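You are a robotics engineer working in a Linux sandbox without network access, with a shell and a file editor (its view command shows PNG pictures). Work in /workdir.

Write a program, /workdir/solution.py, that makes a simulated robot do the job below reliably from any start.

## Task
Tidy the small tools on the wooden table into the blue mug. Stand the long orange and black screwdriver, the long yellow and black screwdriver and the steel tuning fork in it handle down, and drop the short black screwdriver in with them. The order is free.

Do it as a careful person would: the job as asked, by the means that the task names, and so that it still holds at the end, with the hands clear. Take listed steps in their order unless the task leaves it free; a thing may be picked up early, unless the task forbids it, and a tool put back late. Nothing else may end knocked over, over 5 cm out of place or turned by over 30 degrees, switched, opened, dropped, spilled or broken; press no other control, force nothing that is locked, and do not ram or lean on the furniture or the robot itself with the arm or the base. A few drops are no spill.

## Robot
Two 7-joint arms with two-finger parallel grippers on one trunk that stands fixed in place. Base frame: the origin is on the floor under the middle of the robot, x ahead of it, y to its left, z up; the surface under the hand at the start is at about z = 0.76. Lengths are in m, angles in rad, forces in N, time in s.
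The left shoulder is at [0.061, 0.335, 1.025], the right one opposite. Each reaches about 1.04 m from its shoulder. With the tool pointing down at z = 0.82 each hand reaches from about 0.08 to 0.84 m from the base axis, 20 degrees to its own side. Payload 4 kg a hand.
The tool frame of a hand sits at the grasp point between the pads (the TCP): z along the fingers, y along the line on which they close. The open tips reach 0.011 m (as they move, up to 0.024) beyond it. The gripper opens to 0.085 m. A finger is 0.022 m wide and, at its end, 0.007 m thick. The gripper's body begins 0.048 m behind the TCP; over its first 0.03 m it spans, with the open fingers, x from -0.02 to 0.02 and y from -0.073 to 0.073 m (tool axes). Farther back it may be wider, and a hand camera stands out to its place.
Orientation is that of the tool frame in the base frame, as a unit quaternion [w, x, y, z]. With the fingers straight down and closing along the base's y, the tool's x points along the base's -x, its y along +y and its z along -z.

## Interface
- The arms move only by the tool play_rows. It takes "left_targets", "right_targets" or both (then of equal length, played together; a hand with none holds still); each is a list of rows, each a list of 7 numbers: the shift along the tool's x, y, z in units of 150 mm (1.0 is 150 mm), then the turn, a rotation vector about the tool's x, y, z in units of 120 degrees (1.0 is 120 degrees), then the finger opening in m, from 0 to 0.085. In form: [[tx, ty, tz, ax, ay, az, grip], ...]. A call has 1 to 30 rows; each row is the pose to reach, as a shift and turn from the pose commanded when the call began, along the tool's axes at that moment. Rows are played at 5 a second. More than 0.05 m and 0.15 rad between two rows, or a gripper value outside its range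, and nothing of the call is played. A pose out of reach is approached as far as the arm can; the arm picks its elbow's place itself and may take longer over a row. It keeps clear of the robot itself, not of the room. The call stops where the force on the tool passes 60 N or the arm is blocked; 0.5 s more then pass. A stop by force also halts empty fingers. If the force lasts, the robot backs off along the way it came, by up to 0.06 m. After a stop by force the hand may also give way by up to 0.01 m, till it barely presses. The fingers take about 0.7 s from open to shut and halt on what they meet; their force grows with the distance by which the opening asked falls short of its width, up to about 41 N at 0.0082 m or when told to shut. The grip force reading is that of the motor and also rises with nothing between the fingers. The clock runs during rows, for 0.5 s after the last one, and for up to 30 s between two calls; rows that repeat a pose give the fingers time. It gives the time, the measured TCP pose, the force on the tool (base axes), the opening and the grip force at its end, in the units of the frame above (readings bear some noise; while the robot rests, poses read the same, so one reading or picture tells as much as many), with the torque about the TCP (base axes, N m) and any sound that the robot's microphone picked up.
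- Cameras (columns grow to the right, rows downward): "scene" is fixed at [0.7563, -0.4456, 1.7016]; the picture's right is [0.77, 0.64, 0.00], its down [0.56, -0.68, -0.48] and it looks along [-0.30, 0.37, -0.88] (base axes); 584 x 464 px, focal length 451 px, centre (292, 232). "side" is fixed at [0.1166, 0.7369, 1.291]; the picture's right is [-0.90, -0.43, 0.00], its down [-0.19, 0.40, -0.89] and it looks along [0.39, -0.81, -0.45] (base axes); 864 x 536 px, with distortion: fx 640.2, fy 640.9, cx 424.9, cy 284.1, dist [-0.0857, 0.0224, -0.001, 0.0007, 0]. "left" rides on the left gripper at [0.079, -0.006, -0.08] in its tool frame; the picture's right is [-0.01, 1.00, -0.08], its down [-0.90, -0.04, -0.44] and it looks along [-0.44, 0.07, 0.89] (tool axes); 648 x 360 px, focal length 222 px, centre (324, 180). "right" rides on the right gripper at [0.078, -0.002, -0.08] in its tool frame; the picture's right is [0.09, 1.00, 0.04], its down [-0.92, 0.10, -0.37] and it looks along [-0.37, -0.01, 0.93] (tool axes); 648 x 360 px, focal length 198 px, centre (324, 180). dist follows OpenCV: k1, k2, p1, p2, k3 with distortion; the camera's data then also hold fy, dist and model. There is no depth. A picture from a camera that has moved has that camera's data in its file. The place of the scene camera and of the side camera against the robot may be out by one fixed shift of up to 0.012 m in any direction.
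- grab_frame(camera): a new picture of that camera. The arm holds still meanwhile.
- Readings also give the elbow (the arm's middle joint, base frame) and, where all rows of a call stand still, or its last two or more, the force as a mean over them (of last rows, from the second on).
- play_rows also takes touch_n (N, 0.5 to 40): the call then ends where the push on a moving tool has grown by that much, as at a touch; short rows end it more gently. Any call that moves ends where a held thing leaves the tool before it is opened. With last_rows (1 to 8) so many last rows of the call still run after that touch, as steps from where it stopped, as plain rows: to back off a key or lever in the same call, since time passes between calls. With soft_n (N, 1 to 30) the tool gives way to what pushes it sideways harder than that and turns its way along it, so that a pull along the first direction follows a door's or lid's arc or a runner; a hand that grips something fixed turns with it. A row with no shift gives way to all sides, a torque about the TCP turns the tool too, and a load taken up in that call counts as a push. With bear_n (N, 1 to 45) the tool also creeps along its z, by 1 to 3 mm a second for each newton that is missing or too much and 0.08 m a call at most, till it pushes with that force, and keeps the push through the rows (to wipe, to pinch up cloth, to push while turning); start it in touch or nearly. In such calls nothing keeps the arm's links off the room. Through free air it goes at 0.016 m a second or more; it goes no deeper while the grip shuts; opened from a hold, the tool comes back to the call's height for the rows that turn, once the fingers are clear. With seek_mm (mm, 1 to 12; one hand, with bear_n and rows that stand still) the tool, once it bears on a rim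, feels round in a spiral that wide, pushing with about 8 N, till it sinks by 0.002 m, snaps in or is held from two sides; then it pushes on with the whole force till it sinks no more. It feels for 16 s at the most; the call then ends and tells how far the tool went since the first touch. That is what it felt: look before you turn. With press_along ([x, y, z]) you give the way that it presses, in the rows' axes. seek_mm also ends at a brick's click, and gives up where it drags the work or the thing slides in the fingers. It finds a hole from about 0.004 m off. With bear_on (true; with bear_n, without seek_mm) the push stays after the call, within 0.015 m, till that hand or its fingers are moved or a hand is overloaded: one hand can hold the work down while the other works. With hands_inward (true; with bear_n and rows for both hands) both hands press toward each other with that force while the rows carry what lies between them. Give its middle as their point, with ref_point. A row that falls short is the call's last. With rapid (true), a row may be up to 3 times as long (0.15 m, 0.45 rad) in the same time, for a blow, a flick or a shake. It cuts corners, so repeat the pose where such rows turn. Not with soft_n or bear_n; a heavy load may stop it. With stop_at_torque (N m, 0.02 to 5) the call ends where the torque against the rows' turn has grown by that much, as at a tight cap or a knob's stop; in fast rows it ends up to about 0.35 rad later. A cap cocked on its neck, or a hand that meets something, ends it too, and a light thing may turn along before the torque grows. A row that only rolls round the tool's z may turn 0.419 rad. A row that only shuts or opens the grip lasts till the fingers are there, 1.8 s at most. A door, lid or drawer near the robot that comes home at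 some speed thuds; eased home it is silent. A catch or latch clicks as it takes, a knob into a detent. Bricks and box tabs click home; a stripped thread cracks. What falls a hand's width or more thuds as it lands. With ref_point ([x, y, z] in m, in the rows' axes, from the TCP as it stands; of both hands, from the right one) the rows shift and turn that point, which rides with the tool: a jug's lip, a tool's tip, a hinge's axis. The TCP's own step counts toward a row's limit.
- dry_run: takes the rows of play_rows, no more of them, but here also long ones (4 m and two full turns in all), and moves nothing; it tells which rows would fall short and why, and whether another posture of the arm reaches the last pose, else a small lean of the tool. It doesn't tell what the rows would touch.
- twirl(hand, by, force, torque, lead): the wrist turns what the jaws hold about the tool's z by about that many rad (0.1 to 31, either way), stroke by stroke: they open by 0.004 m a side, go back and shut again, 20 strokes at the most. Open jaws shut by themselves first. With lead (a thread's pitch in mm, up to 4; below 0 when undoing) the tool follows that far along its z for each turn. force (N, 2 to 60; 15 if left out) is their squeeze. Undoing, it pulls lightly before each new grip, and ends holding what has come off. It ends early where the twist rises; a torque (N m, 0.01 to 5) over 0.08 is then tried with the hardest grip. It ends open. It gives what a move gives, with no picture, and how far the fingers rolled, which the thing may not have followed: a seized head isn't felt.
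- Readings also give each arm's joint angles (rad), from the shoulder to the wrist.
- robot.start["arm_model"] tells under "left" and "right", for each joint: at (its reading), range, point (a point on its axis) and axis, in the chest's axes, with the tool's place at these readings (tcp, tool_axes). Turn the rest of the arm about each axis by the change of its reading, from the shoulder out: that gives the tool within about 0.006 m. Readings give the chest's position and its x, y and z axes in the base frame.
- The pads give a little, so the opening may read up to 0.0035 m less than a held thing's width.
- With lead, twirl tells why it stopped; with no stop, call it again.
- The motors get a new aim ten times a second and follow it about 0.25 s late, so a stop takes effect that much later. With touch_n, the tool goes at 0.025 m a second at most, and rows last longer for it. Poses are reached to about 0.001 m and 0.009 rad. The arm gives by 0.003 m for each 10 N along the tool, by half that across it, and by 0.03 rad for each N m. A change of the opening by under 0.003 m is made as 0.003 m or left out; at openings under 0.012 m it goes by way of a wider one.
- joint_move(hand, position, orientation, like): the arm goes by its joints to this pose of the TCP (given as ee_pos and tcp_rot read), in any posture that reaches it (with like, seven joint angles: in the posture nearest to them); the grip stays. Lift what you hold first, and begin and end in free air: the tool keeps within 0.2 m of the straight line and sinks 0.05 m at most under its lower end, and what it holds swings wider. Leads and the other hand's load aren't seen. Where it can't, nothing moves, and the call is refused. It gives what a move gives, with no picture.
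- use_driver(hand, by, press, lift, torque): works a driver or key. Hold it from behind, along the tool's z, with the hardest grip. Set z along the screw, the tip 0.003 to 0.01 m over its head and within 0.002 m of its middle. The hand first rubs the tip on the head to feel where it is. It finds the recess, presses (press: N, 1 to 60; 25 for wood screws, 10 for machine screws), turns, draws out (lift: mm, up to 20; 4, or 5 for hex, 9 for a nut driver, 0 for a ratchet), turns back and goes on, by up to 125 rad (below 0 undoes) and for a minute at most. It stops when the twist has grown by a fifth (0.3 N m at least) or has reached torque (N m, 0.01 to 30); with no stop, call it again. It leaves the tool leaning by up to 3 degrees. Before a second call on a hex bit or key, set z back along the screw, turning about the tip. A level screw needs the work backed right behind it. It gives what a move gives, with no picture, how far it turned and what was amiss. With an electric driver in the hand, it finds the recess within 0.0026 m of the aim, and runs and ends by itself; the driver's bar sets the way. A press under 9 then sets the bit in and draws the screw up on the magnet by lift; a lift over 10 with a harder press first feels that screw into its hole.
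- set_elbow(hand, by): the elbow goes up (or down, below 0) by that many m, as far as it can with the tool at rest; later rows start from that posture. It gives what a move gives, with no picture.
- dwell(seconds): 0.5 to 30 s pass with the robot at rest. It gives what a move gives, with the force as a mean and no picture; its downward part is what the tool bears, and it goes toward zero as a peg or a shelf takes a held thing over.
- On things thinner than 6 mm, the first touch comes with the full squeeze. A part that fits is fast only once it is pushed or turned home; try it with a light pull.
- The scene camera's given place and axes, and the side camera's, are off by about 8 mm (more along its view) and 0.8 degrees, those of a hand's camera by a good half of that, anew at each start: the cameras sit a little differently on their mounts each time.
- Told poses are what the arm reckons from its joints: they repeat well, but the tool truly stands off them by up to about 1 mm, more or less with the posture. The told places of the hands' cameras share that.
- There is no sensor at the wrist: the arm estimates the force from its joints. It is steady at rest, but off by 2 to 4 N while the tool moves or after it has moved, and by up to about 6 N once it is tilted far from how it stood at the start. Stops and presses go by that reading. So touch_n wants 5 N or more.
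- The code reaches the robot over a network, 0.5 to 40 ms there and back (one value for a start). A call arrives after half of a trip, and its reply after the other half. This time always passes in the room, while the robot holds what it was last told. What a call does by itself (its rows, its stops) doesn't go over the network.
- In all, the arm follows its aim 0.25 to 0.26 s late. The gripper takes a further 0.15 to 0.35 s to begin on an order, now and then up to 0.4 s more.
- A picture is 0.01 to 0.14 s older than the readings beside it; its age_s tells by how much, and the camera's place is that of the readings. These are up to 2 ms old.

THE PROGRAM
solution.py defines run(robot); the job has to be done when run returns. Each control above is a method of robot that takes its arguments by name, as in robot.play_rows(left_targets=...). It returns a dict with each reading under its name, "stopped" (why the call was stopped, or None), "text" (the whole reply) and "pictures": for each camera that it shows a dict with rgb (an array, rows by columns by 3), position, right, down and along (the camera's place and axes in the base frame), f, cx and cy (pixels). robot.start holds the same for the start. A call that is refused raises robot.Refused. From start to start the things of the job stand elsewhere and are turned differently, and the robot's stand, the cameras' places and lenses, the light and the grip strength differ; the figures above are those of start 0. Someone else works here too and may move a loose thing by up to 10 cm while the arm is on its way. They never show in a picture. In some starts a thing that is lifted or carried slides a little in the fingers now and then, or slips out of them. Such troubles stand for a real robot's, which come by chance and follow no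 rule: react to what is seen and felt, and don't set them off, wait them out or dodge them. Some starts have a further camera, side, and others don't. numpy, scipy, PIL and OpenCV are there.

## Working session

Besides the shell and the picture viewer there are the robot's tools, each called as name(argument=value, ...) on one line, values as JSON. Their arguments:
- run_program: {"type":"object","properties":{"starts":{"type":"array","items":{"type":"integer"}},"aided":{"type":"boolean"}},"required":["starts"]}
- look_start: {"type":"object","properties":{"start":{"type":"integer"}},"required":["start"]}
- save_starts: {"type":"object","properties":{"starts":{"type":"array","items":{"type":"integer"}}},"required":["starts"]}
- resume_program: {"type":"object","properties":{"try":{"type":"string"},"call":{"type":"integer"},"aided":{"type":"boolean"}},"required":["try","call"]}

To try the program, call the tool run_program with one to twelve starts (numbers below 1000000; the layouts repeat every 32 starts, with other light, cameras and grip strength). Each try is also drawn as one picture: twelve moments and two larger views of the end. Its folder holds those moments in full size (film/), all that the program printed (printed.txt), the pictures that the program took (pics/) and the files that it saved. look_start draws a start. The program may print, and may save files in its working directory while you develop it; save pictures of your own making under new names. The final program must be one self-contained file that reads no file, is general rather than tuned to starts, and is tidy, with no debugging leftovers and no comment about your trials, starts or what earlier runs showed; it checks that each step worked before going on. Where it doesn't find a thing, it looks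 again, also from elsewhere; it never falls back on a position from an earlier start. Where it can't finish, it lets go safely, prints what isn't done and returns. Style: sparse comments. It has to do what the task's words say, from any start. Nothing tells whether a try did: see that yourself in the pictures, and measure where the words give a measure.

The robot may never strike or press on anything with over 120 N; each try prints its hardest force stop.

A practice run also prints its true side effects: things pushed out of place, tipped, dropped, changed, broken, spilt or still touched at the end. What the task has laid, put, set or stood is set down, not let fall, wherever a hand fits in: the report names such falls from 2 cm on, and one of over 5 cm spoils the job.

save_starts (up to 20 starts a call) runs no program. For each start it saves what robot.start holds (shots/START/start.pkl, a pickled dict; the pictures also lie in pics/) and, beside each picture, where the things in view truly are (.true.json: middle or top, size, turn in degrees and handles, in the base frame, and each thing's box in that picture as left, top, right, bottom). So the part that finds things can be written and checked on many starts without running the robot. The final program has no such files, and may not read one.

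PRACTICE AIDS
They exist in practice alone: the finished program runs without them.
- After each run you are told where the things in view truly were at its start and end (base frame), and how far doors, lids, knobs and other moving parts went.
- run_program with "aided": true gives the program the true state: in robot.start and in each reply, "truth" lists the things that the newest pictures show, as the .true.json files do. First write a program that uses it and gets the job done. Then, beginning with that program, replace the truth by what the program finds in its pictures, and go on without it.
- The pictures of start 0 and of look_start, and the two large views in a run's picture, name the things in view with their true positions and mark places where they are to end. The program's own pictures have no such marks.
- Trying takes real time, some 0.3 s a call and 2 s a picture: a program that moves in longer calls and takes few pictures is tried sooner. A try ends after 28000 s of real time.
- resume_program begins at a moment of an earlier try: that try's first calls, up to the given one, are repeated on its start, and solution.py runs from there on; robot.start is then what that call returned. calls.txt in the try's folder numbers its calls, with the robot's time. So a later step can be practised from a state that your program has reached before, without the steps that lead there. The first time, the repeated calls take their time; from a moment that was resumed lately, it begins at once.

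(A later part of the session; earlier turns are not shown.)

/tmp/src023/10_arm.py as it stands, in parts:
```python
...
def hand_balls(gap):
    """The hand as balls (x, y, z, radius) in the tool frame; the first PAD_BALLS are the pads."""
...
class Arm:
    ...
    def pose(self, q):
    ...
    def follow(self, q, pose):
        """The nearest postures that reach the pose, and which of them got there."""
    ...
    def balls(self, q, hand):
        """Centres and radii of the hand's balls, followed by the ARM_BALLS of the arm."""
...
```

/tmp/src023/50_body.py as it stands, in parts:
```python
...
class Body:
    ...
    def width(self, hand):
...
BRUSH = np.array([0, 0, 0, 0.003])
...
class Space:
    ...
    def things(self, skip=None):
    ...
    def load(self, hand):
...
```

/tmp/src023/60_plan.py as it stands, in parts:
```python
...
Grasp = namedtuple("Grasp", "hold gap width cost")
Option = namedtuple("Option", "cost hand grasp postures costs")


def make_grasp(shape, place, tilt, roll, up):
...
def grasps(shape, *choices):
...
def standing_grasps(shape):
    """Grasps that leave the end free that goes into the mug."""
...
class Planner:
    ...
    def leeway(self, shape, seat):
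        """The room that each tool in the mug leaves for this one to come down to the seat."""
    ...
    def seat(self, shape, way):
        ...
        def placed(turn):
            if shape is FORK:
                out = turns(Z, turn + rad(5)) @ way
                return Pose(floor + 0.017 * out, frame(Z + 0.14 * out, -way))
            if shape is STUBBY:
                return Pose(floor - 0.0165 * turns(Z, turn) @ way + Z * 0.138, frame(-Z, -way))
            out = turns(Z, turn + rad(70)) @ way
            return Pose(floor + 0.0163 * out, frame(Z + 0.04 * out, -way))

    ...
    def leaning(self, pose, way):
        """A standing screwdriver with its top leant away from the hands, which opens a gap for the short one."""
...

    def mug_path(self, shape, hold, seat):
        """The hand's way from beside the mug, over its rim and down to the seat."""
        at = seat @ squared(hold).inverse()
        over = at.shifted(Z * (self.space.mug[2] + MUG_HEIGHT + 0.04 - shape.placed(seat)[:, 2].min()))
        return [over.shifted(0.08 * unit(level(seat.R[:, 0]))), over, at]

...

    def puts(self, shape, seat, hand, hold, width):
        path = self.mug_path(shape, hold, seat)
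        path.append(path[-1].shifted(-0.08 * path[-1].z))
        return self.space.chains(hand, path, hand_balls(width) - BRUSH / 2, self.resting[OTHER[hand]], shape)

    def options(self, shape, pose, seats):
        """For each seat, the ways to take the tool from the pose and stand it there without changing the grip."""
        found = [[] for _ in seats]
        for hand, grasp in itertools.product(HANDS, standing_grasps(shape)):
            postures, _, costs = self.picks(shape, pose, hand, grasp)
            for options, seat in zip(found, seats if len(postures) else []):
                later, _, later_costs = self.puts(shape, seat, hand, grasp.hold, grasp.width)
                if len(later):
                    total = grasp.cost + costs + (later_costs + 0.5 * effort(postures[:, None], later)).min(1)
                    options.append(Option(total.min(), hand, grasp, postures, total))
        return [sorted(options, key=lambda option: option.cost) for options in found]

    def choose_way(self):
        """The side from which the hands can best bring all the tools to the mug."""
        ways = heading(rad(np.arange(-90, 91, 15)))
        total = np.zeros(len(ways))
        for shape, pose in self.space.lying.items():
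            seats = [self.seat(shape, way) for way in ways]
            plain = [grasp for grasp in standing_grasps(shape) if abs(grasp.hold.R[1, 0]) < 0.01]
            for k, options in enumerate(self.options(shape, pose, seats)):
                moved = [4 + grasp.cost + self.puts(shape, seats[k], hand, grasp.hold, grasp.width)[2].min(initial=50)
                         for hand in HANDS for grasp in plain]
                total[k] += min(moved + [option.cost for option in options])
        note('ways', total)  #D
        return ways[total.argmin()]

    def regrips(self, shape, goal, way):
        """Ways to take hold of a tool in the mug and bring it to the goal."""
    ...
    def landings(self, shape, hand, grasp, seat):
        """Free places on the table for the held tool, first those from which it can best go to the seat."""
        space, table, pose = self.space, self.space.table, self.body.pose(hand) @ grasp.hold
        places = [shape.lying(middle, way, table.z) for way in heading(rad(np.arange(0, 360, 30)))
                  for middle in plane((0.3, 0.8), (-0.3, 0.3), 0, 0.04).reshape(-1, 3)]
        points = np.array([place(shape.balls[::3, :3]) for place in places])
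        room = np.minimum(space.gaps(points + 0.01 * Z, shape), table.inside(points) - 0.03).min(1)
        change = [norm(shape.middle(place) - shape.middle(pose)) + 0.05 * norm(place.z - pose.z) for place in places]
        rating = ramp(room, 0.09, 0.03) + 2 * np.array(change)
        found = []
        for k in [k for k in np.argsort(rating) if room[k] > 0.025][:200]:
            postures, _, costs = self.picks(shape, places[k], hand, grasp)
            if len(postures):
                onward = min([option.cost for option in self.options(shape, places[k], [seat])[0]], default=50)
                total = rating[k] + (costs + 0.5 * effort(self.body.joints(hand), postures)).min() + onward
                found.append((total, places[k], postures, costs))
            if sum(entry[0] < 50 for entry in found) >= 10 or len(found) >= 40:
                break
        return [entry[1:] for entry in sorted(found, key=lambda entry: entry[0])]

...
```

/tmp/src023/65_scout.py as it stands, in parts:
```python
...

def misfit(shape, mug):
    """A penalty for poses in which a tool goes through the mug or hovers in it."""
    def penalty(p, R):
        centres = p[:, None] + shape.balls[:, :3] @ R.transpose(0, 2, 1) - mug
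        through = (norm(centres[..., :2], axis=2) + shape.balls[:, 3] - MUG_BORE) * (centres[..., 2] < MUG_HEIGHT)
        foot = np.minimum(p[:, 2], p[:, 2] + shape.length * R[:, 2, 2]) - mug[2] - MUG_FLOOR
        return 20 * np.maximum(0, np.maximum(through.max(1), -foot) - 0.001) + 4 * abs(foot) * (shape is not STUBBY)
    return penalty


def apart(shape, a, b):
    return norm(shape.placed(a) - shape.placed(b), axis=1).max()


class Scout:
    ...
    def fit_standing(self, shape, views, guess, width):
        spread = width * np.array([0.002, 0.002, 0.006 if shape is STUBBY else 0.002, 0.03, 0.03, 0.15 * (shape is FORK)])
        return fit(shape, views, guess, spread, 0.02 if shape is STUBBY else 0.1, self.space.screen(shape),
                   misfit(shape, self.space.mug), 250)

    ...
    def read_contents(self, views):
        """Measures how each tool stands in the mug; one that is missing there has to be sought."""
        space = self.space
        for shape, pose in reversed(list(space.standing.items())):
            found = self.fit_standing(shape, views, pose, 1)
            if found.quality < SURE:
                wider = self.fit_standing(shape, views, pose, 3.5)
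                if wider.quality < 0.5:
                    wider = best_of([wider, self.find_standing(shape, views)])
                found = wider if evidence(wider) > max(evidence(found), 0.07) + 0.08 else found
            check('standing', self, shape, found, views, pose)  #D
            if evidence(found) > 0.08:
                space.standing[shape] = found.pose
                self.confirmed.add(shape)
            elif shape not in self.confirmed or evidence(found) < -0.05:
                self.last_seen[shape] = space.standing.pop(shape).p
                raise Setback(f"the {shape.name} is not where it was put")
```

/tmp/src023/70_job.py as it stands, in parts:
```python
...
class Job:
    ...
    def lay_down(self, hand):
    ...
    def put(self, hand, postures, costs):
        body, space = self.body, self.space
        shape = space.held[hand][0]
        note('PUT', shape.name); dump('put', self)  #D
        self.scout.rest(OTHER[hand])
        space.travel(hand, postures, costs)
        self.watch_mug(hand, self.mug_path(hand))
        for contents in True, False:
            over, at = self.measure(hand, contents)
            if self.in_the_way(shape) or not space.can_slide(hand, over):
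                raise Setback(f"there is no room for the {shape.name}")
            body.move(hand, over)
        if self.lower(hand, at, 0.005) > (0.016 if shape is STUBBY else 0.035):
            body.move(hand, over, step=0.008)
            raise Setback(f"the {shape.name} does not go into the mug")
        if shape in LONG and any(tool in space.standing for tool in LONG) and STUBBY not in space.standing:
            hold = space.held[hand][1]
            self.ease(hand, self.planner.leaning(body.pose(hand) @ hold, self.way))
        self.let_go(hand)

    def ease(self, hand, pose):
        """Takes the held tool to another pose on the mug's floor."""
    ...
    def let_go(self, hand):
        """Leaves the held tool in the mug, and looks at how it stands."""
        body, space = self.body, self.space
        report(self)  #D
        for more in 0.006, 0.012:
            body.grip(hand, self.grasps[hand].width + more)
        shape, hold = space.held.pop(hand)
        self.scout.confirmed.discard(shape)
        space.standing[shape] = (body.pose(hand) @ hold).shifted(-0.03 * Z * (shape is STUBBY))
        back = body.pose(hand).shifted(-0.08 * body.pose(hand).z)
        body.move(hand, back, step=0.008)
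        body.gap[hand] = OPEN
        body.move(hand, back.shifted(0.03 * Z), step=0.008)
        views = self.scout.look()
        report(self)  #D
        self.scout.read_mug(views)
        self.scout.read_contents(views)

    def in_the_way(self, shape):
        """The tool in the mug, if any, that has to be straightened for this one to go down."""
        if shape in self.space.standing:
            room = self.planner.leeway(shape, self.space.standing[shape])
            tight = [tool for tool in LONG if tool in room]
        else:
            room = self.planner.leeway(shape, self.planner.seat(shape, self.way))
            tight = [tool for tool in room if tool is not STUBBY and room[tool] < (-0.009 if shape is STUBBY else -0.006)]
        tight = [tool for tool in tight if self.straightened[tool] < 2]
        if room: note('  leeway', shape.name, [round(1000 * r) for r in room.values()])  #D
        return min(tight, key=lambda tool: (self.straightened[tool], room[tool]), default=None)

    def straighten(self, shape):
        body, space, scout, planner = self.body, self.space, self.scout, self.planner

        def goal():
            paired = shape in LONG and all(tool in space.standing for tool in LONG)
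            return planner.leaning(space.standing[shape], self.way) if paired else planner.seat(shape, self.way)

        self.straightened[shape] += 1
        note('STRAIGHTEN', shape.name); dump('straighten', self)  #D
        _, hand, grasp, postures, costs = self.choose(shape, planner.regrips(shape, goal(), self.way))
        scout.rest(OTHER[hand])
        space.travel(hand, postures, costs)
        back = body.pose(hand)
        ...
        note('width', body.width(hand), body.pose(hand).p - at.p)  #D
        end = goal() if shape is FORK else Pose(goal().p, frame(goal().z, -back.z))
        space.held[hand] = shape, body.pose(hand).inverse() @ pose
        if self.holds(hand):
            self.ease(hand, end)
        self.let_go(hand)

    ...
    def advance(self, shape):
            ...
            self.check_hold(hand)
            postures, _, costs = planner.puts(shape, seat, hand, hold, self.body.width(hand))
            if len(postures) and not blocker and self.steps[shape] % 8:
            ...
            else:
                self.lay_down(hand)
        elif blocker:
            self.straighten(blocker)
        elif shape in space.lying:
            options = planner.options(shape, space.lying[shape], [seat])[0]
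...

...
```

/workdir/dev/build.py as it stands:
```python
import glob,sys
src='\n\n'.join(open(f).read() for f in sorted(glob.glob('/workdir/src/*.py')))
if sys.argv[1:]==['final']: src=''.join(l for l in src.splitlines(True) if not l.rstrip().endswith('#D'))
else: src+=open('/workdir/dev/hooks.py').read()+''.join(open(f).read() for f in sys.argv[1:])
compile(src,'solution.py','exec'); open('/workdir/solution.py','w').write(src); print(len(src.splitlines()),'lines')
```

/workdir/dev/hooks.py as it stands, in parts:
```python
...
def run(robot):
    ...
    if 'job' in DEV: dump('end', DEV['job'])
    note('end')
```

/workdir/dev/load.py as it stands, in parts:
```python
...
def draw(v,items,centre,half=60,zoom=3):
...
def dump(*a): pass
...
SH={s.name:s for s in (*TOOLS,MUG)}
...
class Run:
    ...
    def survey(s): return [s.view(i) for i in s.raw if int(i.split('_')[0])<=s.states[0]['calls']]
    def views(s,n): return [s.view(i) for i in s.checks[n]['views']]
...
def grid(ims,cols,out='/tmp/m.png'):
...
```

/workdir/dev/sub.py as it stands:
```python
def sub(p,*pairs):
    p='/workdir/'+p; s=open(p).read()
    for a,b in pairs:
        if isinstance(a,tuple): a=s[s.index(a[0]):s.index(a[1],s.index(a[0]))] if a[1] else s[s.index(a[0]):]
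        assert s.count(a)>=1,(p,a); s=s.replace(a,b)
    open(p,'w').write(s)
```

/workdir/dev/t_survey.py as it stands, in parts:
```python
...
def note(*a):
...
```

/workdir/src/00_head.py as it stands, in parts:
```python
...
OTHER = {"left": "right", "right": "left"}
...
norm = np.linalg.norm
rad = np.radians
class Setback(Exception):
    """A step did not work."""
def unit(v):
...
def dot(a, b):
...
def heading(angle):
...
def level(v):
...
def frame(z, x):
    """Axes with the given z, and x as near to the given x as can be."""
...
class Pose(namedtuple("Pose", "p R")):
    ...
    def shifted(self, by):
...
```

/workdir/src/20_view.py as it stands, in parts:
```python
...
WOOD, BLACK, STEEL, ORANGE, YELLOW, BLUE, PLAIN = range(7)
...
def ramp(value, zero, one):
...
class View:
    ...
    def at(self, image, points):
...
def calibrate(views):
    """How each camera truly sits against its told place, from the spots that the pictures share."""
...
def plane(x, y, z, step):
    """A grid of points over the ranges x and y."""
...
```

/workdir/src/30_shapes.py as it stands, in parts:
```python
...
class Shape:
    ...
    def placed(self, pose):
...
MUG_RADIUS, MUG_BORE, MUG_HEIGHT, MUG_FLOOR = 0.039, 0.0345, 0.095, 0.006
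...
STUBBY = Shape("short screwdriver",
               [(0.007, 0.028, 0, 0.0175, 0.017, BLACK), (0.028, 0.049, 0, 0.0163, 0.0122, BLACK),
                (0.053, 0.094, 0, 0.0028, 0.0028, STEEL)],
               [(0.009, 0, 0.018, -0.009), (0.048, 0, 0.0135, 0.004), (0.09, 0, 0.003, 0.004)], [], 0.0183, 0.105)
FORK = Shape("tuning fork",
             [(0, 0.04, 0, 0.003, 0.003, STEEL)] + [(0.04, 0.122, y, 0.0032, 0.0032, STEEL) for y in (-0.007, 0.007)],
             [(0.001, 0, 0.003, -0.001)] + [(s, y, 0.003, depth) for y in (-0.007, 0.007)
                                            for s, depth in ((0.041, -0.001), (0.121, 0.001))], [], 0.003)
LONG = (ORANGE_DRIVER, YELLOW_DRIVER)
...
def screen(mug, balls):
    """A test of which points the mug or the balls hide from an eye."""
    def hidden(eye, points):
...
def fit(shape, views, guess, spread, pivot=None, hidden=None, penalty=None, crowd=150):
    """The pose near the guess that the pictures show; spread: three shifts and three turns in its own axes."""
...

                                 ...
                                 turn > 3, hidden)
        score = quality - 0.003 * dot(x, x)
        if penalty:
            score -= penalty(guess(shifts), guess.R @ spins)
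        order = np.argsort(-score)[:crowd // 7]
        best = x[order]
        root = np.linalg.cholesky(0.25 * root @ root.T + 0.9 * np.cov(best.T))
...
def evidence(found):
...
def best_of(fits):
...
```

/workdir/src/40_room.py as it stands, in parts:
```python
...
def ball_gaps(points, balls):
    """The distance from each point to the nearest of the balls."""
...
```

```bash
cd /workdir && cat > /tmp/a.py <<'E'
exec(open('/workdir/dev/load.py').read())
ims=[]
for name,n in (('023_start14',63),('023_start14',68),('023_start11',51)):
    r=Run(name); c=r.checks[n]; P=Pose(*c['found'][0]); t=c['truth']['stubby screwdriver']; h=np.array(t['handles'][0]); a=unit(np.array(t['centre'])-h); T=Pose(h-0.02*a,frame(a,X))
    for v in r.views(n):
        ce=c['mug']+Z*.09; h=.06*v.f[0]/norm(v.pose.p-ce)
        ims.append(cv2.resize(draw(v,[(STUBBY,P,(0,255,0)),(STUBBY,T,(0,0,255))],ce,h,170/h),(340,340)))
grid(ims,3)
E
python3 /tmp/a.py
```

```text
(no output)
```

View /tmp/m.png

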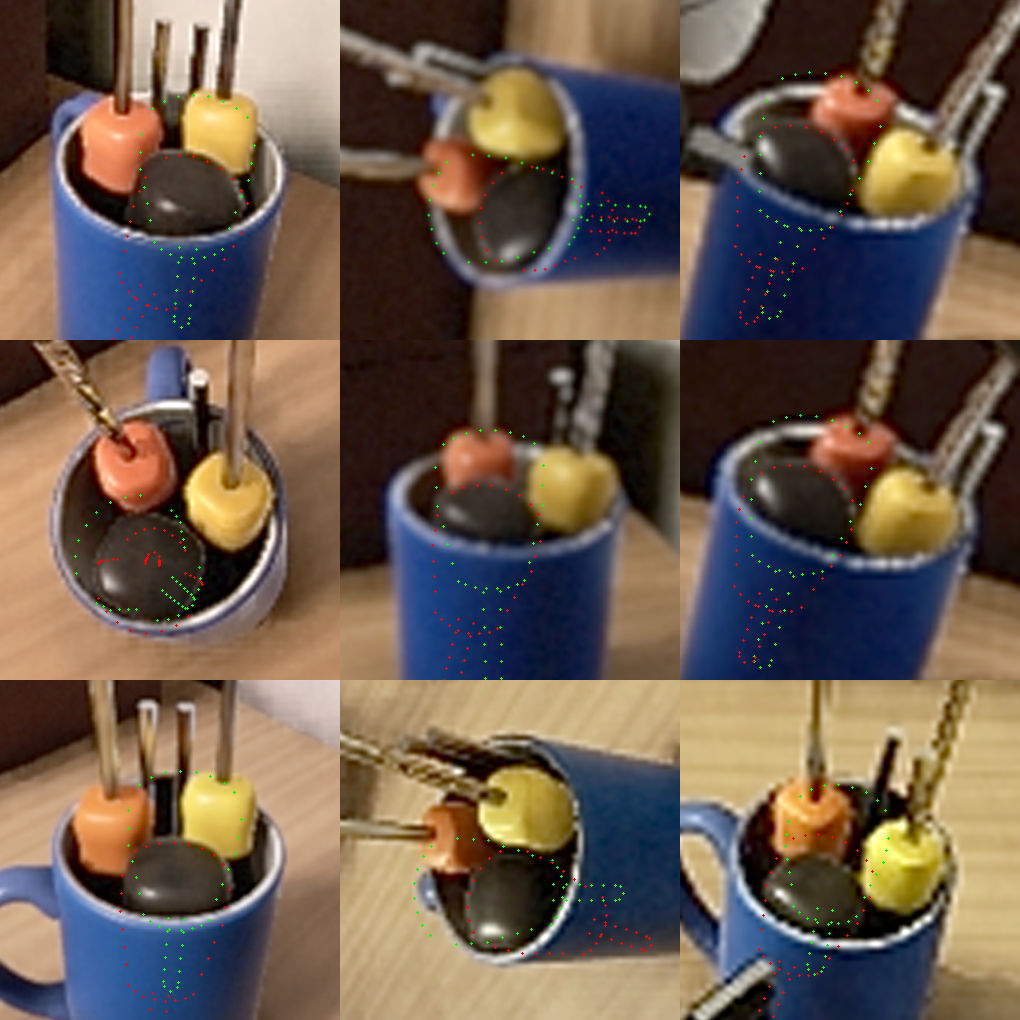

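```bash
cd /workdir && cat >> src/40_room.py <<'E'
E
cat > /tmp/a.py <<'E'
exec(open('/workdir/dev/load.py').read())
import os
def black_top(views,mug,hidden,others):
    cells=mug+plane((-0.05,0.05),(-0.05,0.05),0,0.003)[:,:,None]+Z*np.arange(0.06,0.18,0.003)[:,None]
    flat=cells.reshape(-1,3); black=np.float32(ball_gaps(flat,others)>0)
    for v in views:
        black=np.minimum(black,1+v.at(v.kinds,flat)[:,BLACK]-v.at(v.clear,flat)+hidden(v.pose.p,flat))
    fill=ndimage.uniform_filter(black.reshape(cells.shape[:-1]),5,mode='constant')*(norm(level(cells-mug),axis=3)<0.03)
    out=[]
    for th in (.5,.7):
        c=cells[fill>th]; out.append(c[c[:,2]>c[:,2].max()-.004].mean(0) if len(c) else mug)
    return out
for name in sorted(os.listdir('runs')):
    if name<'021': continue
    r=Run(name)
    if not r.states: continue
    r.states[0]['offsets']={k:tuple(v) for k,v in calibrate(r.survey()).items()}
    out=[name]
    for n,c in r.checks.items():
        if c['shape']!='short screwdriver' and not (c['tag']=='standing' and c['shape']=='tuning fork' and len(c['standing'])==3): continue
        if c['tag']!='standing': continue
        others=np.vstack([SH[k].placed(Pose(*p)) for k,p in c['standing'].items() if k!='short screwdriver'])
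        tops=black_top(r.views(n),c['mug'],screen(c['mug'],others),others); hs='/'.join('%.0f'%(1000*(t[2]-c['mug'][2])) for t in tops)
        if c['shape']=='short screwdriver':
            t=c['truth']['stubby screwdriver']; h=np.array(t['handles'][0]); a=unit(np.array(t['centre'])-h); b=h-.02*a
            out.append('[%s true %.0f xy %.0f]'%(hs,1000*(b[2]-c['mug'][2]),1000*norm(level(tops[0]-b))))
        else: out.append('absent '+hs)
    print(*out,flush=True)
E
python3 /tmp/a.py
```

```text
021_start1 absent 118/112 absent 169/166 absent 175/172 [118/115 true 102 xy 10] [118/115 true 102 xy 10]
021_start3 absent 97/85 absent 102/97 absent 175/95 [115/112 true 113 xy 4] [115/112 true 113 xy 4]
021_start4 absent 124/118 absent 126/121 absent 175/172 [117/112 true 107 xy 10] [117/112 true 107 xy 10]
021_start5 absent 114/111 [114/111 true 99 xy 23] [114/111 true 99 xy 23]
022_start6 absent 99/94 absent 106/101 [129/126 true 126 xy 3] [130/127 true 126 xy 4] [109/106 true 106 xy 6] [111/106 true 106 xy 8] [106/103 true 100 xy 9]
022_start9 absent 99/91 absent 128/118 [132/129 true 129 xy 4] [130/127 true 129 xy 4] [123/118 true 109 xy 20]
023_start10 absent 109/103
023_start11 absent 112/108 absent 118/114 [106/100 true 102 xy 8] [118/109 true 102 xy 12] [121/115 true 100 xy 14]
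023_start14 absent 161/108 absent 175/172 [175/171 true 104 xy 37] [172/169 true 104 xy 5] [171/160 true 103 xy 6] [175/172 true 103 xy 26] [174/172 true 103 xy 8] [174/171 true 103 xy 10] [172/169 true 100 xy 5]
023_start15 absent 128/121 absent 115/112 [112/109 true 107 xy 10]
023_start16 absent 108/105 absent 136/130 [109/106 true 104 xy 11]
023_start18 absent 127/121 [121/115 true 108 xy 1]
023_start19 absent 106/103 absent 112/105 [112/109 true 104 xy 11]
023_start5 absent 121/117 absent 121/118 [118/115 true 112 xy 7]
023_start7 absent 124/99 absent 157/154 [117/112 true 105 xy 12]
023_start8 absent 100/97 absent 142/136 [112/109 true 101 xy 9]
```

```bash
cd /workdir && cat > dev/t_stub.py <<'E'
exec(open('/workdir/dev/load.py').read())
import os
def recal(r):
    f='/tmp/cal_'+r.d.split('/')[-1]
    if not os.path.exists(f): pickle.dump({k:tuple(v) for k,v in calibrate(r.survey()).items()},open(f,'wb'))
    r.states[0]['offsets']=pickle.load(open(f,'rb'))
def cases(absent=False):
  for name in sorted(os.listdir('runs')):
    if name<'021': continue
    r=Run(name)
    if not r.states or not r.states[0]['truth']: continue
    recal(r); last=None
    for n,c in r.checks.items():
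        if c['tag']!='standing': continue
        others=np.vstack([SH[k].placed(Pose(*p)) for k,p in c['standing'].items() if k!='short screwdriver'])
        if c['shape']=='short screwdriver':
            t=c['truth']['stubby screwdriver']; h=np.array(t['handles'][0]); a=unit(np.array(t['centre'])-h)
            yield name,n,r.views(n),c,others,Pose(h-.02*a,frame(a,X))
        elif absent and c['shape']=='tuning fork' and len(c['standing'])==3: yield name,n,r.views(n),c,others,None
if __name__=='__main__' and len(sys.argv)>1:
  for name,n,V,c,others,T in cases():
    hid=screen(c['mug'],others); out=[name,n,'true %.0f'%(1000*(T.p[2]-c['mug'][2]))]
    for z in (.1,.11,.12,.13,.14):
        g=T.shifted(Z*(c['mug'][2]+z-T.p[2]))
        f=fit(STUBBY,V,g,np.array([.003,.003,.002,.03,.03,0]),.02,hid,misfit(STUBBY,c['mug']))
        out+=['| %.0f %.2f %.2f'%(1000*(f.pose.p[2]-c['mug'][2]),f.quality,evidence(f))]
    print(*out,flush=True)
E
python3 dev/t_stub.py 1
```

```text
021_start1 65 true 102 | 101 0.64 0.16 | 107 0.22 -0.08 | 120 0.32 -0.02 | 129 0.45 0.09 | 136 0.44 0.09
021_start1 66 true 102 | 101 0.63 0.16 | 111 0.30 -0.03 | 120 0.32 -0.02 | 133 0.41 0.05 | 137 0.43 0.08
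021_start3 57 true 113 | 110 0.43 0.06 | 115 0.71 0.29 | 115 0.72 0.30 | 127 0.34 -0.01 | 136 0.34 -0.01
021_start3 58 true 113 | 110 0.43 0.06 | 115 0.71 0.29 | 115 0.71 0.29 | 127 0.34 -0.01 | 137 0.35 0.00
021_start4 57 true 107 | 107 0.57 0.16 | 109 0.53 0.14 | 128 0.44 0.09 | 128 0.45 0.11 | 133 0.37 0.02
021_start4 58 true 107 | 107 0.57 0.16 | 109 0.53 0.14 | 126 0.41 0.06 | 128 0.45 0.11 | 133 0.37 0.02
021_start5 91 true 99 | 102 0.46 0.07 | 102 0.47 0.08 | 121 0.33 -0.02 | 132 0.33 -0.03 | 139 0.36 0.01
021_start5 92 true 99 | 102 0.48 0.09 | 104 0.45 0.07 | 121 0.33 -0.02 | 132 0.33 -0.03 | 139 0.36 0.01
022_start6 59 true 126 | 111 0.36 0.01 | 118 0.39 0.03 | 126 0.59 0.23 | 128 0.57 0.21 | 132 0.55 0.19
022_start6 64 true 126 | 110 0.34 -0.00 | 119 0.49 0.11 | 127 0.57 0.21 | 127 0.55 0.18 | 137 0.51 0.18
022_start6 69 true 106 | 109 0.49 0.10 | 110 0.50 0.11 | 126 0.33 -0.02 | 131 0.34 -0.01 | 139 0.28 -0.08
022_start6 74 true 106 | 104 0.44 0.08 | 115 0.38 0.02 | 122 0.32 -0.03 | 131 0.34 -0.01 | 142 0.40 0.06
022_start6 79 true 100 | 101 0.38 0.02 | 114 0.36 0.01 | 121 0.33 -0.02 | 129 0.38 0.03 | 139 0.37 0.02
022_start9 54 true 129 | 108 0.35 -0.00 | 110 0.26 -0.07 | 128 0.54 0.19 | 130 0.58 0.22 | 142 0.40 0.06
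022_start9 59 true 129 | 103 0.30 -0.03 | 113 0.46 0.08 | 128 0.61 0.23 | 129 0.62 0.25 | 135 0.58 0.22
022_start9 64 true 109 | 107 0.51 0.10 | 109 0.57 0.14 | 120 0.40 0.04 | 128 0.36 0.01 | 140 0.41 0.06
023_start11 51 true 102 | 102 0.61 0.15 | 102 0.56 0.13 | 126 0.36 0.00 | 128 0.33 -0.02 | 142 0.38 0.04
023_start11 54 true 102 | 103 0.43 0.06 | 105 0.47 0.08 | 126 0.42 0.07 | 130 0.44 0.10 | 139 0.39 0.05
023_start11 59 true 100 | 102 0.32 -0.02 | 117 0.32 -0.03 | 125 0.37 0.02 | 130 0.43 0.08 | 143 0.40 0.05
023_start14 63 true 104 | 106 0.67 0.17 | 106 0.67 0.16 | 126 0.44 0.07 | 128 0.44 0.08 | 131 0.52 0.13
023_start14 68 true 104 | 105 0.45 0.06 | 118 0.43 0.06 | 124 0.46 0.09 | 126 0.45 0.08 | 138 0.33 -0.02
023_start14 73 true 103 | 103 0.49 0.09 | 119 0.40 0.04 | 123 0.41 0.05 | 126 0.39 0.03 | 138 0.33 -0.02
023_start14 78 true 103 | 102 0.56 0.14 | 115 0.58 0.18 | 118 0.48 0.11 | 131 0.39 0.03 | 137 0.37 0.02
023_start14 83 true 103 | 105 0.59 0.16 | 111 0.60 0.18 | 119 0.55 0.16 | 129 0.47 0.10 | 137 0.47 0.11
023_start14 88 true 103 | 103 0.47 0.08 | 115 0.44 0.07 | 124 0.53 0.15 | 127 0.50 0.13 | 139 0.40 0.04
023_start14 93 true 100 | 99 0.44 0.06 | 116 0.44 0.07 | 123 0.47 0.09 | 126 0.46 0.09 | 137 0.34 -0.01
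023_start15 64 true 107 | 107 0.61 0.20 | 108 0.60 0.19 | 122 0.32 -0.03 | 128 0.32 -0.03 | 134 0.34 -0.01
023_start16 54 true 104 | 102 0.72 0.25 | 103 0.73 0.26 | 124 0.43 0.08 | 126 0.43 0.08 | 132 0.32 -0.03
023_start18 69 true 108 | 107 0.58 0.17 | 108 0.55 0.15 | 119 0.37 0.02 | 128 0.28 -0.07 | 140 0.37 0.03
023_start19 48 true 104 | 106 0.78 0.30 | 107 0.79 0.30 | 124 0.47 0.11 | 128 0.46 0.11 | 133 0.37 0.02
023_start5 51 true 112 | 111 0.47 0.10 | 115 0.53 0.17 | 117 0.43 0.07 | 127 0.43 0.08 | 135 0.39 0.05
023_start7 48 true 105 | 105 0.60 0.17 | 108 0.61 0.18 | 122 0.39 0.04 | 129 0.48 0.12 | 137 0.30 -0.05
023_start8 86 true 101 | 102 0.50 0.11 | 110 0.42 0.05 | 117 0.40 0.04 | 129 0.36 0.01 | 139 0.31 -0.04
```

```bash
cd /workdir && python3 - <<'E'
exec(open('/workdir/dev/sub.py').read())
sub('src/30_shapes.py',('''        score = quality - 0.003 * dot(x, x)
        if penalty:
            score -= penalty(guess(shifts), guess.R @ spins)
        order = np.argsort(-score)[:crowd // 7]
''','''        if penalty:
            quality -= penalty(guess(shifts), guess.R @ spins)
        order = np.argsort(0.003 * dot(x, x) - quality)[:crowd // 7]
'''))
E
cat > /tmp/a.py <<'E'
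exec(open('/workdir/dev/t_stub.py').read())
cap=np.vstack([0.011*heading(rad(np.arange(0,360,45)))+0.004*Z,0.002*Z])
for name,n,V,c,others,T in cases(True):
    hid=screen(c['mug'],others); out=[name,n,'true %.0f'%(1000*(T.p[2]-c['mug'][2])) if T else 'absent  ']
    if T is None: T=Pose(c['mug']-0.018*Run(name).states[0]['way'],frame(-Z,X))
    m=misfit(STUBBY,c['mug'])
    def pen(p,R):
        pts=(p[:,None]+cap@R.transpose(0,2,1)).reshape(-1,3)
        bad=np.max([(v.at(v.clear,pts)-v.at(v.kinds,pts)[:,BLACK])*~hid(v.pose.p,pts) for v in V],0)
        return m(p,R)+.5*bad.reshape(len(p),-1).mean(1)**2
    fs=[fit(STUBBY,V,T.shifted(Z*(c['mug'][2]+z-T.p[2])),np.array([.003,.003,.004,.03,.03,0]),.02,hid,pen) for z in (.1,.112,.124,.136)]
    for f in fs: out+=['| %.0f %.2f %.2f%s'%(1000*(f.pose.p[2]-c['mug'][2]),f.quality,evidence(f),'*' if f is best_of(fs) else ' ')]
    print(*out,flush=True)
E
python3 /tmp/a.py
```

```text
021_start1 40 absent   | 106 0.33 -0.01  | 112 0.37 0.02* | 120 0.27 -0.07  | 124 0.21 -0.13 
021_start1 53 absent   | 106 0.16 -0.11  | 113 0.21 -0.09  | 121 0.23 -0.08  | 121 0.23 -0.08*
021_start1 58 absent   | 102 0.37 0.02  | 107 0.34 -0.00  | 121 0.40 0.05* | 122 0.39 0.04 
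021_start1 65 true 102 | 103 0.63 0.16  | 103 0.64 0.16  | 103 0.65 0.16* | 135 -0.05 -0.37 
021_start1 66 true 102 | 103 0.63 0.16* | 101 0.63 0.16  | 116 0.14 -0.15  | 135 -0.05 -0.37 
021_start3 36 absent   | 105 -0.03 -0.26* | 123 0.01 -0.31  | 125 0.04 -0.33  | 125 0.06 -0.31 
021_start3 45 absent   | 104 0.10 -0.16  | 106 0.13 -0.14* | 110 -0.09 -0.34  | 128 -0.17 -0.46 
021_start3 50 absent   | 99 0.29 -0.02* | 106 0.10 -0.14  | 106 0.06 -0.17  | 137 -0.22 -0.48 
021_start3 57 true 113 | 115 0.70 0.28  | 115 0.70 0.28  | 115 0.71 0.29* | 115 0.59 0.19 
021_start3 58 true 113 | 115 0.70 0.28  | 115 0.71 0.29* | 115 0.70 0.28  | 115 0.71 0.28 
021_start4 36 absent   | 108 0.27 -0.08  | 113 0.26 -0.09  | 114 0.29 -0.06  | 120 0.33 -0.02*
021_start4 45 absent   | 111 0.32 -0.02  | 114 0.37 0.02* | 115 0.34 -0.01  | 116 0.35 0.00 
021_start4 50 absent   | 112 0.37 0.02  | 112 0.37 0.01  | 113 0.38 0.02  | 121 0.41 0.04*
021_start4 57 true 107 | 107 0.54 0.14* | 109 0.53 0.13  | 109 0.53 0.13  | 128 -0.05 -0.42 
021_start4 58 true 107 | 109 0.53 0.14* | 109 0.52 0.13  | 109 0.48 0.09  | 128 -0.05 -0.42 
021_start5 89 absent   | 110 0.30 -0.04  | 114 0.30 -0.04  | 116 0.31 -0.03* | 116 0.28 -0.06 
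021_start5 91 true 99 | 102 0.47 0.08* | 104 0.46 0.08  | 102 0.47 0.08  | 126 -0.12 -0.48 
021_start5 92 true 99 | 103 0.39 0.02  | 103 0.40 0.03  | 103 0.47 0.08* | 127 -0.14 -0.49 
022_start6 47 absent   | 95 0.09 -0.13* | 124 -0.02 -0.31  | 128 -0.03 -0.35  | 129 -0.02 -0.34 
022_start6 55 absent   | 97 0.10 -0.14* | 97 0.09 -0.14  | 123 -0.09 -0.36  | 125 -0.07 -0.37 
022_start6 59 true 126 | 120 0.40 0.04  | 126 0.58 0.21  | 128 0.54 0.18  | 129 0.60 0.24*
022_start6 64 true 126 | 120 0.48 0.11  | 127 0.54 0.18  | 127 0.57 0.20* | 127 0.54 0.18 
022_start6 69 true 106 | 108 0.51 0.11  | 108 0.54 0.13* | 108 0.52 0.12  | 129 -0.12 -0.47 
022_start6 74 true 106 | 105 0.47 0.10  | 105 0.46 0.09  | 105 0.48 0.11* | 133 -0.08 -0.49 
022_start6 79 true 100 | 101 0.42 0.06  | 100 0.43 0.06* | 102 0.40 0.04  | 134 -0.16 -0.55 
022_start9 42 absent   | 93 0.40 0.03* | 97 0.23 -0.06  | 122 0.07 -0.23  | 129 -0.17 -0.48 
022_start9 50 absent   | 102 0.22 -0.09* | 117 0.12 -0.18  | 124 0.20 -0.13  | 125 0.21 -0.12 
022_start9 54 true 129 | 108 0.35 0.00  | 128 0.56 0.20  | 128 0.56 0.20* | 128 0.55 0.20 
022_start9 59 true 129 | 111 0.38 0.02  | 129 0.61 0.24  | 129 0.62 0.24* | 129 0.62 0.24 
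022_start9 64 true 109 | 109 0.58 0.15* | 109 0.55 0.13  | 109 0.51 0.11  | 108 0.54 0.13 
023_start10 33 absent   | 110 0.21 -0.11  | 111 0.24 -0.09* | 121 0.09 -0.26  | 130 -0.01 -0.42 
023_start11 39 absent   | 99 0.25 -0.06  | 99 0.25 -0.06* | 120 0.08 -0.24  | 135 -0.06 -0.46 
023_start11 47 absent   | 99 0.19 -0.09  | 98 0.20 -0.08* | 99 0.19 -0.09  | 135 -0.05 -0.38 
023_start11 51 true 102 | 101 0.58 0.14* | 101 0.58 0.13  | 127 -0.14 -0.43  | 129 -0.17 -0.47 
023_start11 54 true 102 | 105 0.51 0.11* | 104 0.50 0.11  | 105 0.49 0.10  | 137 -0.00 -0.39 
023_start11 59 true 100 | 102 0.34 -0.01* | 101 0.30 -0.03  | 119 0.07 -0.26  | 130 0.04 -0.32 
023_start14 41 absent   | 98 0.30 -0.04* | 114 0.09 -0.21  | 129 0.18 -0.18  | 139 0.10 -0.28 
023_start14 59 absent   | 114 0.35 -0.00* | 114 0.35 -0.00  | 134 0.29 -0.05  | 140 0.28 -0.06 
023_start14 63 true 104 | 106 0.63 0.14* | 112 0.23 -0.07  | 126 0.37 0.01  | 131 0.09 -0.22 
023_start14 68 true 104 | 106 0.43 0.05* | 106 0.42 0.05  | 122 0.16 -0.15  | 142 0.17 -0.18 
023_start14 73 true 103 | 102 0.51 0.11* | 102 0.43 0.05  | 103 0.48 0.09  | 143 0.27 -0.07 
023_start14 78 true 103 | 107 0.55 0.14* | 114 0.51 0.13  | 114 0.51 0.12  | 130 0.39 0.04 
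023_start14 83 true 103 | 112 0.61 0.19* | 113 0.61 0.18  | 120 0.51 0.13  | 134 0.47 0.11 
023_start14 88 true 103 | 102 0.49 0.09* | 104 0.45 0.07  | 104 0.45 0.07  | 148 0.25 -0.10 
023_start14 93 true 100 | 99 0.46 0.07* | 112 0.28 -0.05  | 135 0.21 -0.12  | 143 0.32 -0.03 
023_start15 50 absent   | 113 0.43 0.09  | 114 0.43 0.08  | 117 0.44 0.10* | 117 0.44 0.10 
023_start15 60 absent   | 114 0.37 0.01  | 115 0.42 0.06  | 116 0.45 0.09  | 116 0.47 0.10*
023_start15 64 true 107 | 108 0.59 0.18  | 108 0.59 0.19* | 108 0.59 0.18  | 122 0.02 -0.32 
023_start16 42 absent   | 107 0.33 -0.01* | 107 0.31 -0.03  | 111 0.29 -0.06  | 136 -0.14 -0.56 
023_start16 50 absent   | 105 0.45 0.07  | 112 0.47 0.09* | 114 0.46 0.08  | 117 0.37 0.01 
023_start16 54 true 104 | 102 0.74 0.26  | 102 0.74 0.26* | 103 0.73 0.26  | 126 -0.06 -0.42 
023_start18 65 absent   | 107 0.32 -0.02* | 113 0.31 -0.03  | 115 0.31 -0.04  | 119 0.29 -0.05 
023_start18 69 true 108 | 107 0.54 0.14* | 107 0.51 0.12  | 111 0.46 0.08  | 117 0.30 -0.04 
023_start19 36 absent   | 106 0.37 0.01  | 106 0.28 -0.06  | 106 0.46 0.08* | 135 -0.07 -0.46 
023_start19 44 absent   | 99 0.25 -0.06  | 108 0.27 -0.06* | 107 0.27 -0.06  | 118 0.22 -0.11 
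023_start19 48 true 104 | 107 0.74 0.27* | 107 0.73 0.27  | 107 0.73 0.26  | 126 -0.01 -0.35 
023_start5 39 absent   | 104 0.41 0.05* | 112 0.35 -0.00  | 113 0.35 0.00  | 119 0.30 -0.05 
023_start5 47 absent   | 115 0.47 0.09  | 118 0.47 0.10* | 118 0.47 0.10  | 118 0.47 0.10 
023_start5 51 true 112 | 115 0.53 0.16  | 116 0.53 0.17* | 116 0.53 0.17  | 116 0.52 0.16 
023_start7 33 absent   | 106 0.28 -0.06  | 109 0.31 -0.04* | 124 0.03 -0.36  | 127 0.15 -0.24 
023_start7 44 absent   | 107 0.41 0.04  | 117 0.37 0.02  | 120 0.44 0.07* | 120 0.43 0.07 
023_start7 48 true 105 | 105 0.59 0.16  | 107 0.61 0.18  | 107 0.64 0.19* | 129 0.14 -0.20 
023_start8 74 absent   | 97 0.28 -0.03* | 96 0.10 -0.14  | 124 0.00 -0.34  | 127 -0.04 -0.38 
023_start8 82 absent   | 108 0.44 0.07* | 108 0.42 0.05  | 115 0.35 -0.00  | 123 0.31 -0.03 
023_start8 86 true 101 | 104 0.51 0.12  | 104 0.48 0.10  | 103 0.54 0.13* | 128 0.02 -0.32 
```

```bash
cd /workdir && cat > /tmp/e.py <<'E'
exec(open('/workdir/dev/sub.py').read())
sub('src/65_scout.py',
(('def misfit(shape, mug):','def apart('),'''def misfit(shape, space, views):
    """A penalty for poses in which a tool hovers in the mug, or goes through it or through another handle."""
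    mug, others, hidden = space.mug, space.things(shape), space.screen(shape)
    handles = others[others[:, 3] > 0.012]
    cap = np.vstack([0.011 * heading(rad(np.arange(0, 360, 45))) + 0.004 * Z, 0.002 * Z])

    def penalty(p, R):
        centres = p[:, None] + shape.balls[:, :3] @ R.transpose(0, 2, 1) - mug
        through = (norm(centres[..., :2], axis=2) + shape.balls[:, 3] - MUG_BORE) * (centres[..., 2] < MUG_HEIGHT)
        foot = np.minimum(p[:, 2], p[:, 2] + shape.length * R[:, 2, 2]) - mug[2] - MUG_FLOOR
        total = 20 * np.maximum(0, np.maximum(through.max(1), -foot) - 0.001)
        total += 0.5 * ramp(ball_gaps(mug + centres[:, 4], handles) - shape.balls[4, 3], -0.01, -0.02)
        if shape is not STUBBY:
            return total + 4 * abs(foot)
        # Little but the short one's butt shows, so that has to be black in every picture.
        spots = (p[:, None] + cap @ R.transpose(0, 2, 1)).reshape(-1, 3)
        bright = [(v.at(v.clear, spots) - v.at(v.kinds, spots)[:, BLACK]) * ~hidden(v.pose.p, spots) for v in views]
        return total + 0.5 * np.max(bright, 0).reshape(len(p), -1).mean(1) ** 2
    return penalty


'''),
('misfit(shape, self.space.mug), 250','misfit(shape, self.space, views), 250'),
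('''            elif shape not in self.confirmed or evidence(found) < -0.05:''','''            elif shape not in {STUBBY, *self.confirmed} or evidence(found) < -0.05:'''))
sub('src/60_plan.py',
('floor - 0.0165 * turns','floor - 0.018 * turns'),
('''    def mug_path(self, shape, hold, seat):''','''    def settled(self, shape, pose, way):
        """How a tool that has come down at the pose is best left for those that follow."""
        if shape not in LONG:
            return pose
        if any(tool in self.space.standing for tool in LONG if tool is not shape):
            return self.leaning(pose, way)
        return pose.shifted(0.003 * unit(level(pose.p - self.space.mug)))

    def mug_path(self, shape, hold, seat):'''),
('''    def puts(self, shape, seat, hand, hold, width):
        path = self.mug_path(shape, hold, seat)''','''    def puts(self, shape, seat, hand, grasp, brush=0):
        path = self.mug_path(shape, grasp.hold, seat)'''),
('''hand_balls(width) - BRUSH / 2, self.resting[OTHER[hand]], shape)
''','''hand_balls(grasp.width) - brush, self.resting[OTHER[hand]], shape)

    def put_cost(self, shape, seat):
        """The least cost of bringing the tool to the seat in a plain grasp."""
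        plain = [grasp for grasp in standing_grasps(shape) if abs(grasp.hold.R[1, 0]) < 0.01]
        return min(grasp.cost + self.puts(shape, seat, hand, grasp)[2].min(initial=NO_WAY)
                   for hand in HANDS for grasp in plain)
'''),
('self.puts(shape, seat, hand, grasp.hold, grasp.width)','self.puts(shape, seat, hand, grasp)'),
(('            plain = [grasp for grasp in standing_grasps(shape) if abs(grasp.hold.R[1, 0]) < 0.01]\n            for k,',"        note('ways'"),'''            for k, options in enumerate(self.options(shape, pose, seats)):
                total[k] += min([4 + self.put_cost(shape, seats[k])] + [option.cost for option in options])
'''),
('default=50','default=NO_WAY'),('entry[0] < 50','entry[0] < NO_WAY'),
('postures costs")\n','postures costs")\nNO_WAY = 50\n'))
sub('src/70_job.py',
(('        if shape in LONG and any(tool in space.standing','        self.let_go(hand)\n\n    def ease'),'''        if shape in LONG and STUBBY not in space.standing:
            self.ease(hand, self.planner.settled(shape, body.pose(hand) @ space.held[hand][1], self.way))
'''),
('-0.03 * Z * (shape is STUBBY)','-0.036 * Z * (shape is STUBBY)'),
(('    def in_the_way(self, shape):','        self.straightened[shape] += 1'),'''    def goal(self, shape):
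        """Where a tool that is in the mug ought to stand."""
        paired = shape in LONG and all(tool in self.space.standing for tool in LONG)
        pose = self.space.standing[shape] if paired else self.planner.seat(shape, self.way)
        return self.planner.settled(shape, pose, self.way)

    def in_the_way(self, shape):
        """The tool in the mug, if any, that has to be straightened for this one to go down."""
        planner, standing = self.planner, self.space.standing
        if shape in standing:
            tight = [tool for tool in LONG if tool in standing and tool is not shape]
        else:
            seat = planner.seat(shape, self.way)
            room = planner.leeway(shape, seat)
            tight = [tool for tool in room if room[tool] < (-0.008 if shape is STUBBY else -0.006)]
            if room and not tight and planner.put_cost(shape, seat) >= NO_WAY:
                tight = list(room)
            if room: note('  leeway', shape.name, [round(1000 * r) for r in room.values()])  #D
        return min((tool for tool in tight if tool is not STUBBY and self.straightened[tool] < 2), default=None,
                   key=lambda tool: self.straightened[tool] - apart(tool, standing[tool], self.goal(tool)))

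    def straighten(self, shape):
        body, space, scout, planner = self.body, self.space, self.scout, self.planner
'''),
('planner.regrips(shape, goal(), self.way)','planner.regrips(shape, self.goal(shape), self.way)'),
('''        end = goal() if shape is FORK else Pose(goal().p, frame(goal().z, -back.z))
''','''        goal = self.goal(shape)
'''),
('self.ease(hand, end)','self.ease(hand, goal if shape is FORK else Pose(goal.p, frame(goal.z, -back.z)))'),
('planner.puts(shape, seat, hand, hold, self.body.width(hand))','planner.puts(shape, seat, hand, self.grasps[hand]._replace(hold=hold), BRUSH)'),
('''            else:
                self.lay_down(hand)
''','''            else:
                self.lay_down(hand)
                raise Setback(f"the {shape.name} had to be laid down again")
'''))
E
python3 /tmp/e.py && cat > /tmp/a.py <<'E'
exec(open('/workdir/dev/t_stub.py').read())
r=Run('023_start10'); print([s['tag'] for s in r.states]); j=r.job(-1); t=time.time(); b=j.in_the_way(STUBBY); print(b and b.name,time.time()-t, [(s.name,apart(s,p,j.goal(s)), len(j.planner.regrips(s,j.goal(s),j.way))) for s,p in j.space.standing.items()])
def check(tag,job,shape,found,*a):
    if shape in (STUBBY,): print(' | %.0f q%.2f e%.2f'%(1000*(found.pose.p[2]-job.space.mug[2]),found.quality,evidence(found)),end='')
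for name,n,V,c,others,T in cases():
    if n in (66,58,92): continue
    j=Run(name).job(0); j.space.lying={}; j.space.mug=c['mug']; j.space.standing={SH[k]:Pose(*p) for k,p in c['standing'].items()}; j.space.standing[STUBBY]=j.planner.seat(STUBBY,j.way).shifted(-.038*Z)
    print(name,n,'true %.0f'%(1000*(T.p[2]-c['mug'][2])),end='')
    try: j.scout.read_contents(V)
    except Setback as e: print(e,end='')
    print(flush=True)
E
python3 /tmp/a.py
```

```text
['survey', 'put', 'put', 'put', 'end']
  leeway short screwdriver [4, -6, -7]
orange screwdriver 0.03034806251525879 [('tuning fork', 0.0307367291406258, 0), ('orange screwdriver', 0.03360458956636906, 21), ('yellow screwdriver', 0.023870855252181203, 10)]
021_start1 65 true 102 | 99 q0.68 e0.18
021_start3 57 true 113 | 115 q0.59 e0.20
021_start4 57 true 107 | 108 q0.68 e0.22
021_start5 91 true 99 | 104 q0.50 e0.11
022_start6 59 true 126 | 128 q0.64 e0.27
022_start6 64 true 126 | 128 q0.64 e0.30
022_start6 69 true 106 | 109 q0.74 e0.32
022_start6 74 true 106 | 107 q0.71 e0.28
022_start6 79 true 100 | 100 q0.77 e0.33
022_start9 54 true 129 | 128 q0.55 e0.19
022_start9 59 true 129 | 129 q0.57 e0.21
022_start9 64 true 109 | 112 q0.56 e0.18
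023_start11 51 true 102 | 101 q0.51 e0.09
023_start11 54 true 102 | 106 q0.62 e0.22
023_start11 59 true 100 | 103 q0.43 e0.06
023_start14 63 true 104 | 106 q0.58 e0.12
023_start14 68 true 104 | 106 q0.61 e0.17
023_start14 73 true 103 | 102 q0.41 e0.04
023_start14 78 true 103 | 116 q0.50 e0.12
023_start14 83 true 103 | 113 q0.55 e0.14
023_start14 88 true 103 | 105 q0.44 e0.07
023_start14 93 true 100 | 100 q0.44 e0.05
023_start15 64 true 107 | 109 q0.57 e0.18
023_start16 54 true 104 | 103 q0.62 e0.18
023_start18 69 true 108 | 109 q0.52 e0.14
023_start19 48 true 104 | 106 q0.77 e0.28
023_start5 51 true 112 | 116 q0.62 e0.23
023_start7 48 true 105 | 107 q0.61 e0.21
023_start8 86 true 101 | 104 q0.67 e0.24
```

```bash
cd /workdir && sed -i "s/    note('end')/    import resource; note('end', resource.getrusage(0).ru_maxrss >> 10, 'MB', round(time.process_time()), 'cpu')/" dev/hooks.py && python3 dev/build.py && df -h . | tail -1 && du -sh runs && cat dev/sum.py && python3 dev/t_survey.py 023_start8 023_start11 023_start15 023_start18 023_start5 2 13
```

```text
1816 lines
/dev/vda        252G  3.4G   78G   5% /
1.9G	runs
import sys,glob,re
for d in sorted(glob.glob(f'/workdir/runs/{sys.argv[1]}_start*'),key=lambda d:int(d.split('start')[1])):
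    L=open(d+'/log.txt').read().splitlines(); ev=[]; n=0
    for l in L:
        m=re.match(r'\[(\d+) \S+ +(.*)',l)
        if not m: continue
        c,t=m.groups()
        if t.startswith('down'): n+=1; last=t; continue
        if n: 
            z=float(re.findall(r'[-\d.]+',last)[2])
            if n>1 or z>.005: ev.append(f'down x{n} {z*1000:.0f}')
            n=0
        t=t.replace(' screwdriver','').replace('tuning ','').replace('the ','')
        if t.startswith('SETBACK') and 'left tool' not in t: ev.append(f'!{c} '+t[8:48])
        elif re.match('LAY|STRAI|NO LOOK|REFUSED|Traceback|DETOUR \\w+ True|DRAG|NUDGE',t): ev.append(f'{c} '+' '.join(t.split()[:2]))
    tr=[l for l in L if 'TRUE' in l]
    print(d.split('/')[-1],L[-1].split(']')[0]+']','; '.join(ev),open(d+'/printed.txt').read()[-200:].strip())
    if tr: print('     ',re.sub(r' +',' ',re.sub(r'(cros|flat|stub) \[.*?\]',r'\1',tr[-1].split('TRUE')[1])))
023_start8 mug 0.66 | or e1 q0.66 s0.28 r0 f0.00/0.00 | ye e2 q0.76 s0.11 r0 f0.00/0.00 | sh e1 q0.80 s0.40 r0 f0.42/0.32 | tu e1 q0.78 s0.74 r0 f0.71/0.35
023_start11 mug 0.84 | or e2 q0.81 s0.16 r0 f0.37/0.06 | ye e1 q0.72 s0.27 r0 f0.00/0.00 | sh e0 q0.79 s0.31 r2 f0.46/0.35 | tu e1 q0.71 s0.67 r0 f0.49/0.39
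023_start15 mug 0.78 | or e1 q0.69 s0.33 r0 f0.00/0.00 | ye e1 q0.66 s0.09 r0 f0.00/0.00 | sh e1 q0.70 s0.46 r0 f0.38/0.24 | tu e1 q0.69 s0.59 r0 f0.49/0.26
023_start18 mug 0.86 | or e0 q0.77 s0.43 r0 f0.00/0.00 | ye e2 q0.78 s0.20 r0 f0.00/0.00 | sh e1 q0.82 s0.49 r0 f0.42/0.23 | tu e1 q0.75 s0.67 r0 f0.50/0.35
023_start5 mug 0.91 | or e2 q0.75 s0.33 r0 f0.00/0.00 | ye e3 q0.82 s0.23 r0 f0.00/0.00 | sh e2 q0.86 s0.36 r0 f0.43/0.26 | tu e1 q0.75 s0.65 r0 f0.51/0.36
2 mug 0.97 | or e2 q0.77 s0.37 r0 f0.00/0.00 | ye e1 q0.79 s0.25 r0 f0.00/0.00 | sh e0 q0.80 s0.46 r0 f0.35/0.39 | tu e1 q0.80 s0.81 r0 f0.54/0.36
13 mug 0.96 | or e2 q0.79 s0.28 r0 f0.33/0.12 | ye e1 q0.79 s0.12 r0 f0.00/0.00 | sh e0 q0.89 s0.51 r0 f0.44/0.27 | tu e0 q0.77 s0.82 r0 f0.53/0.39
```

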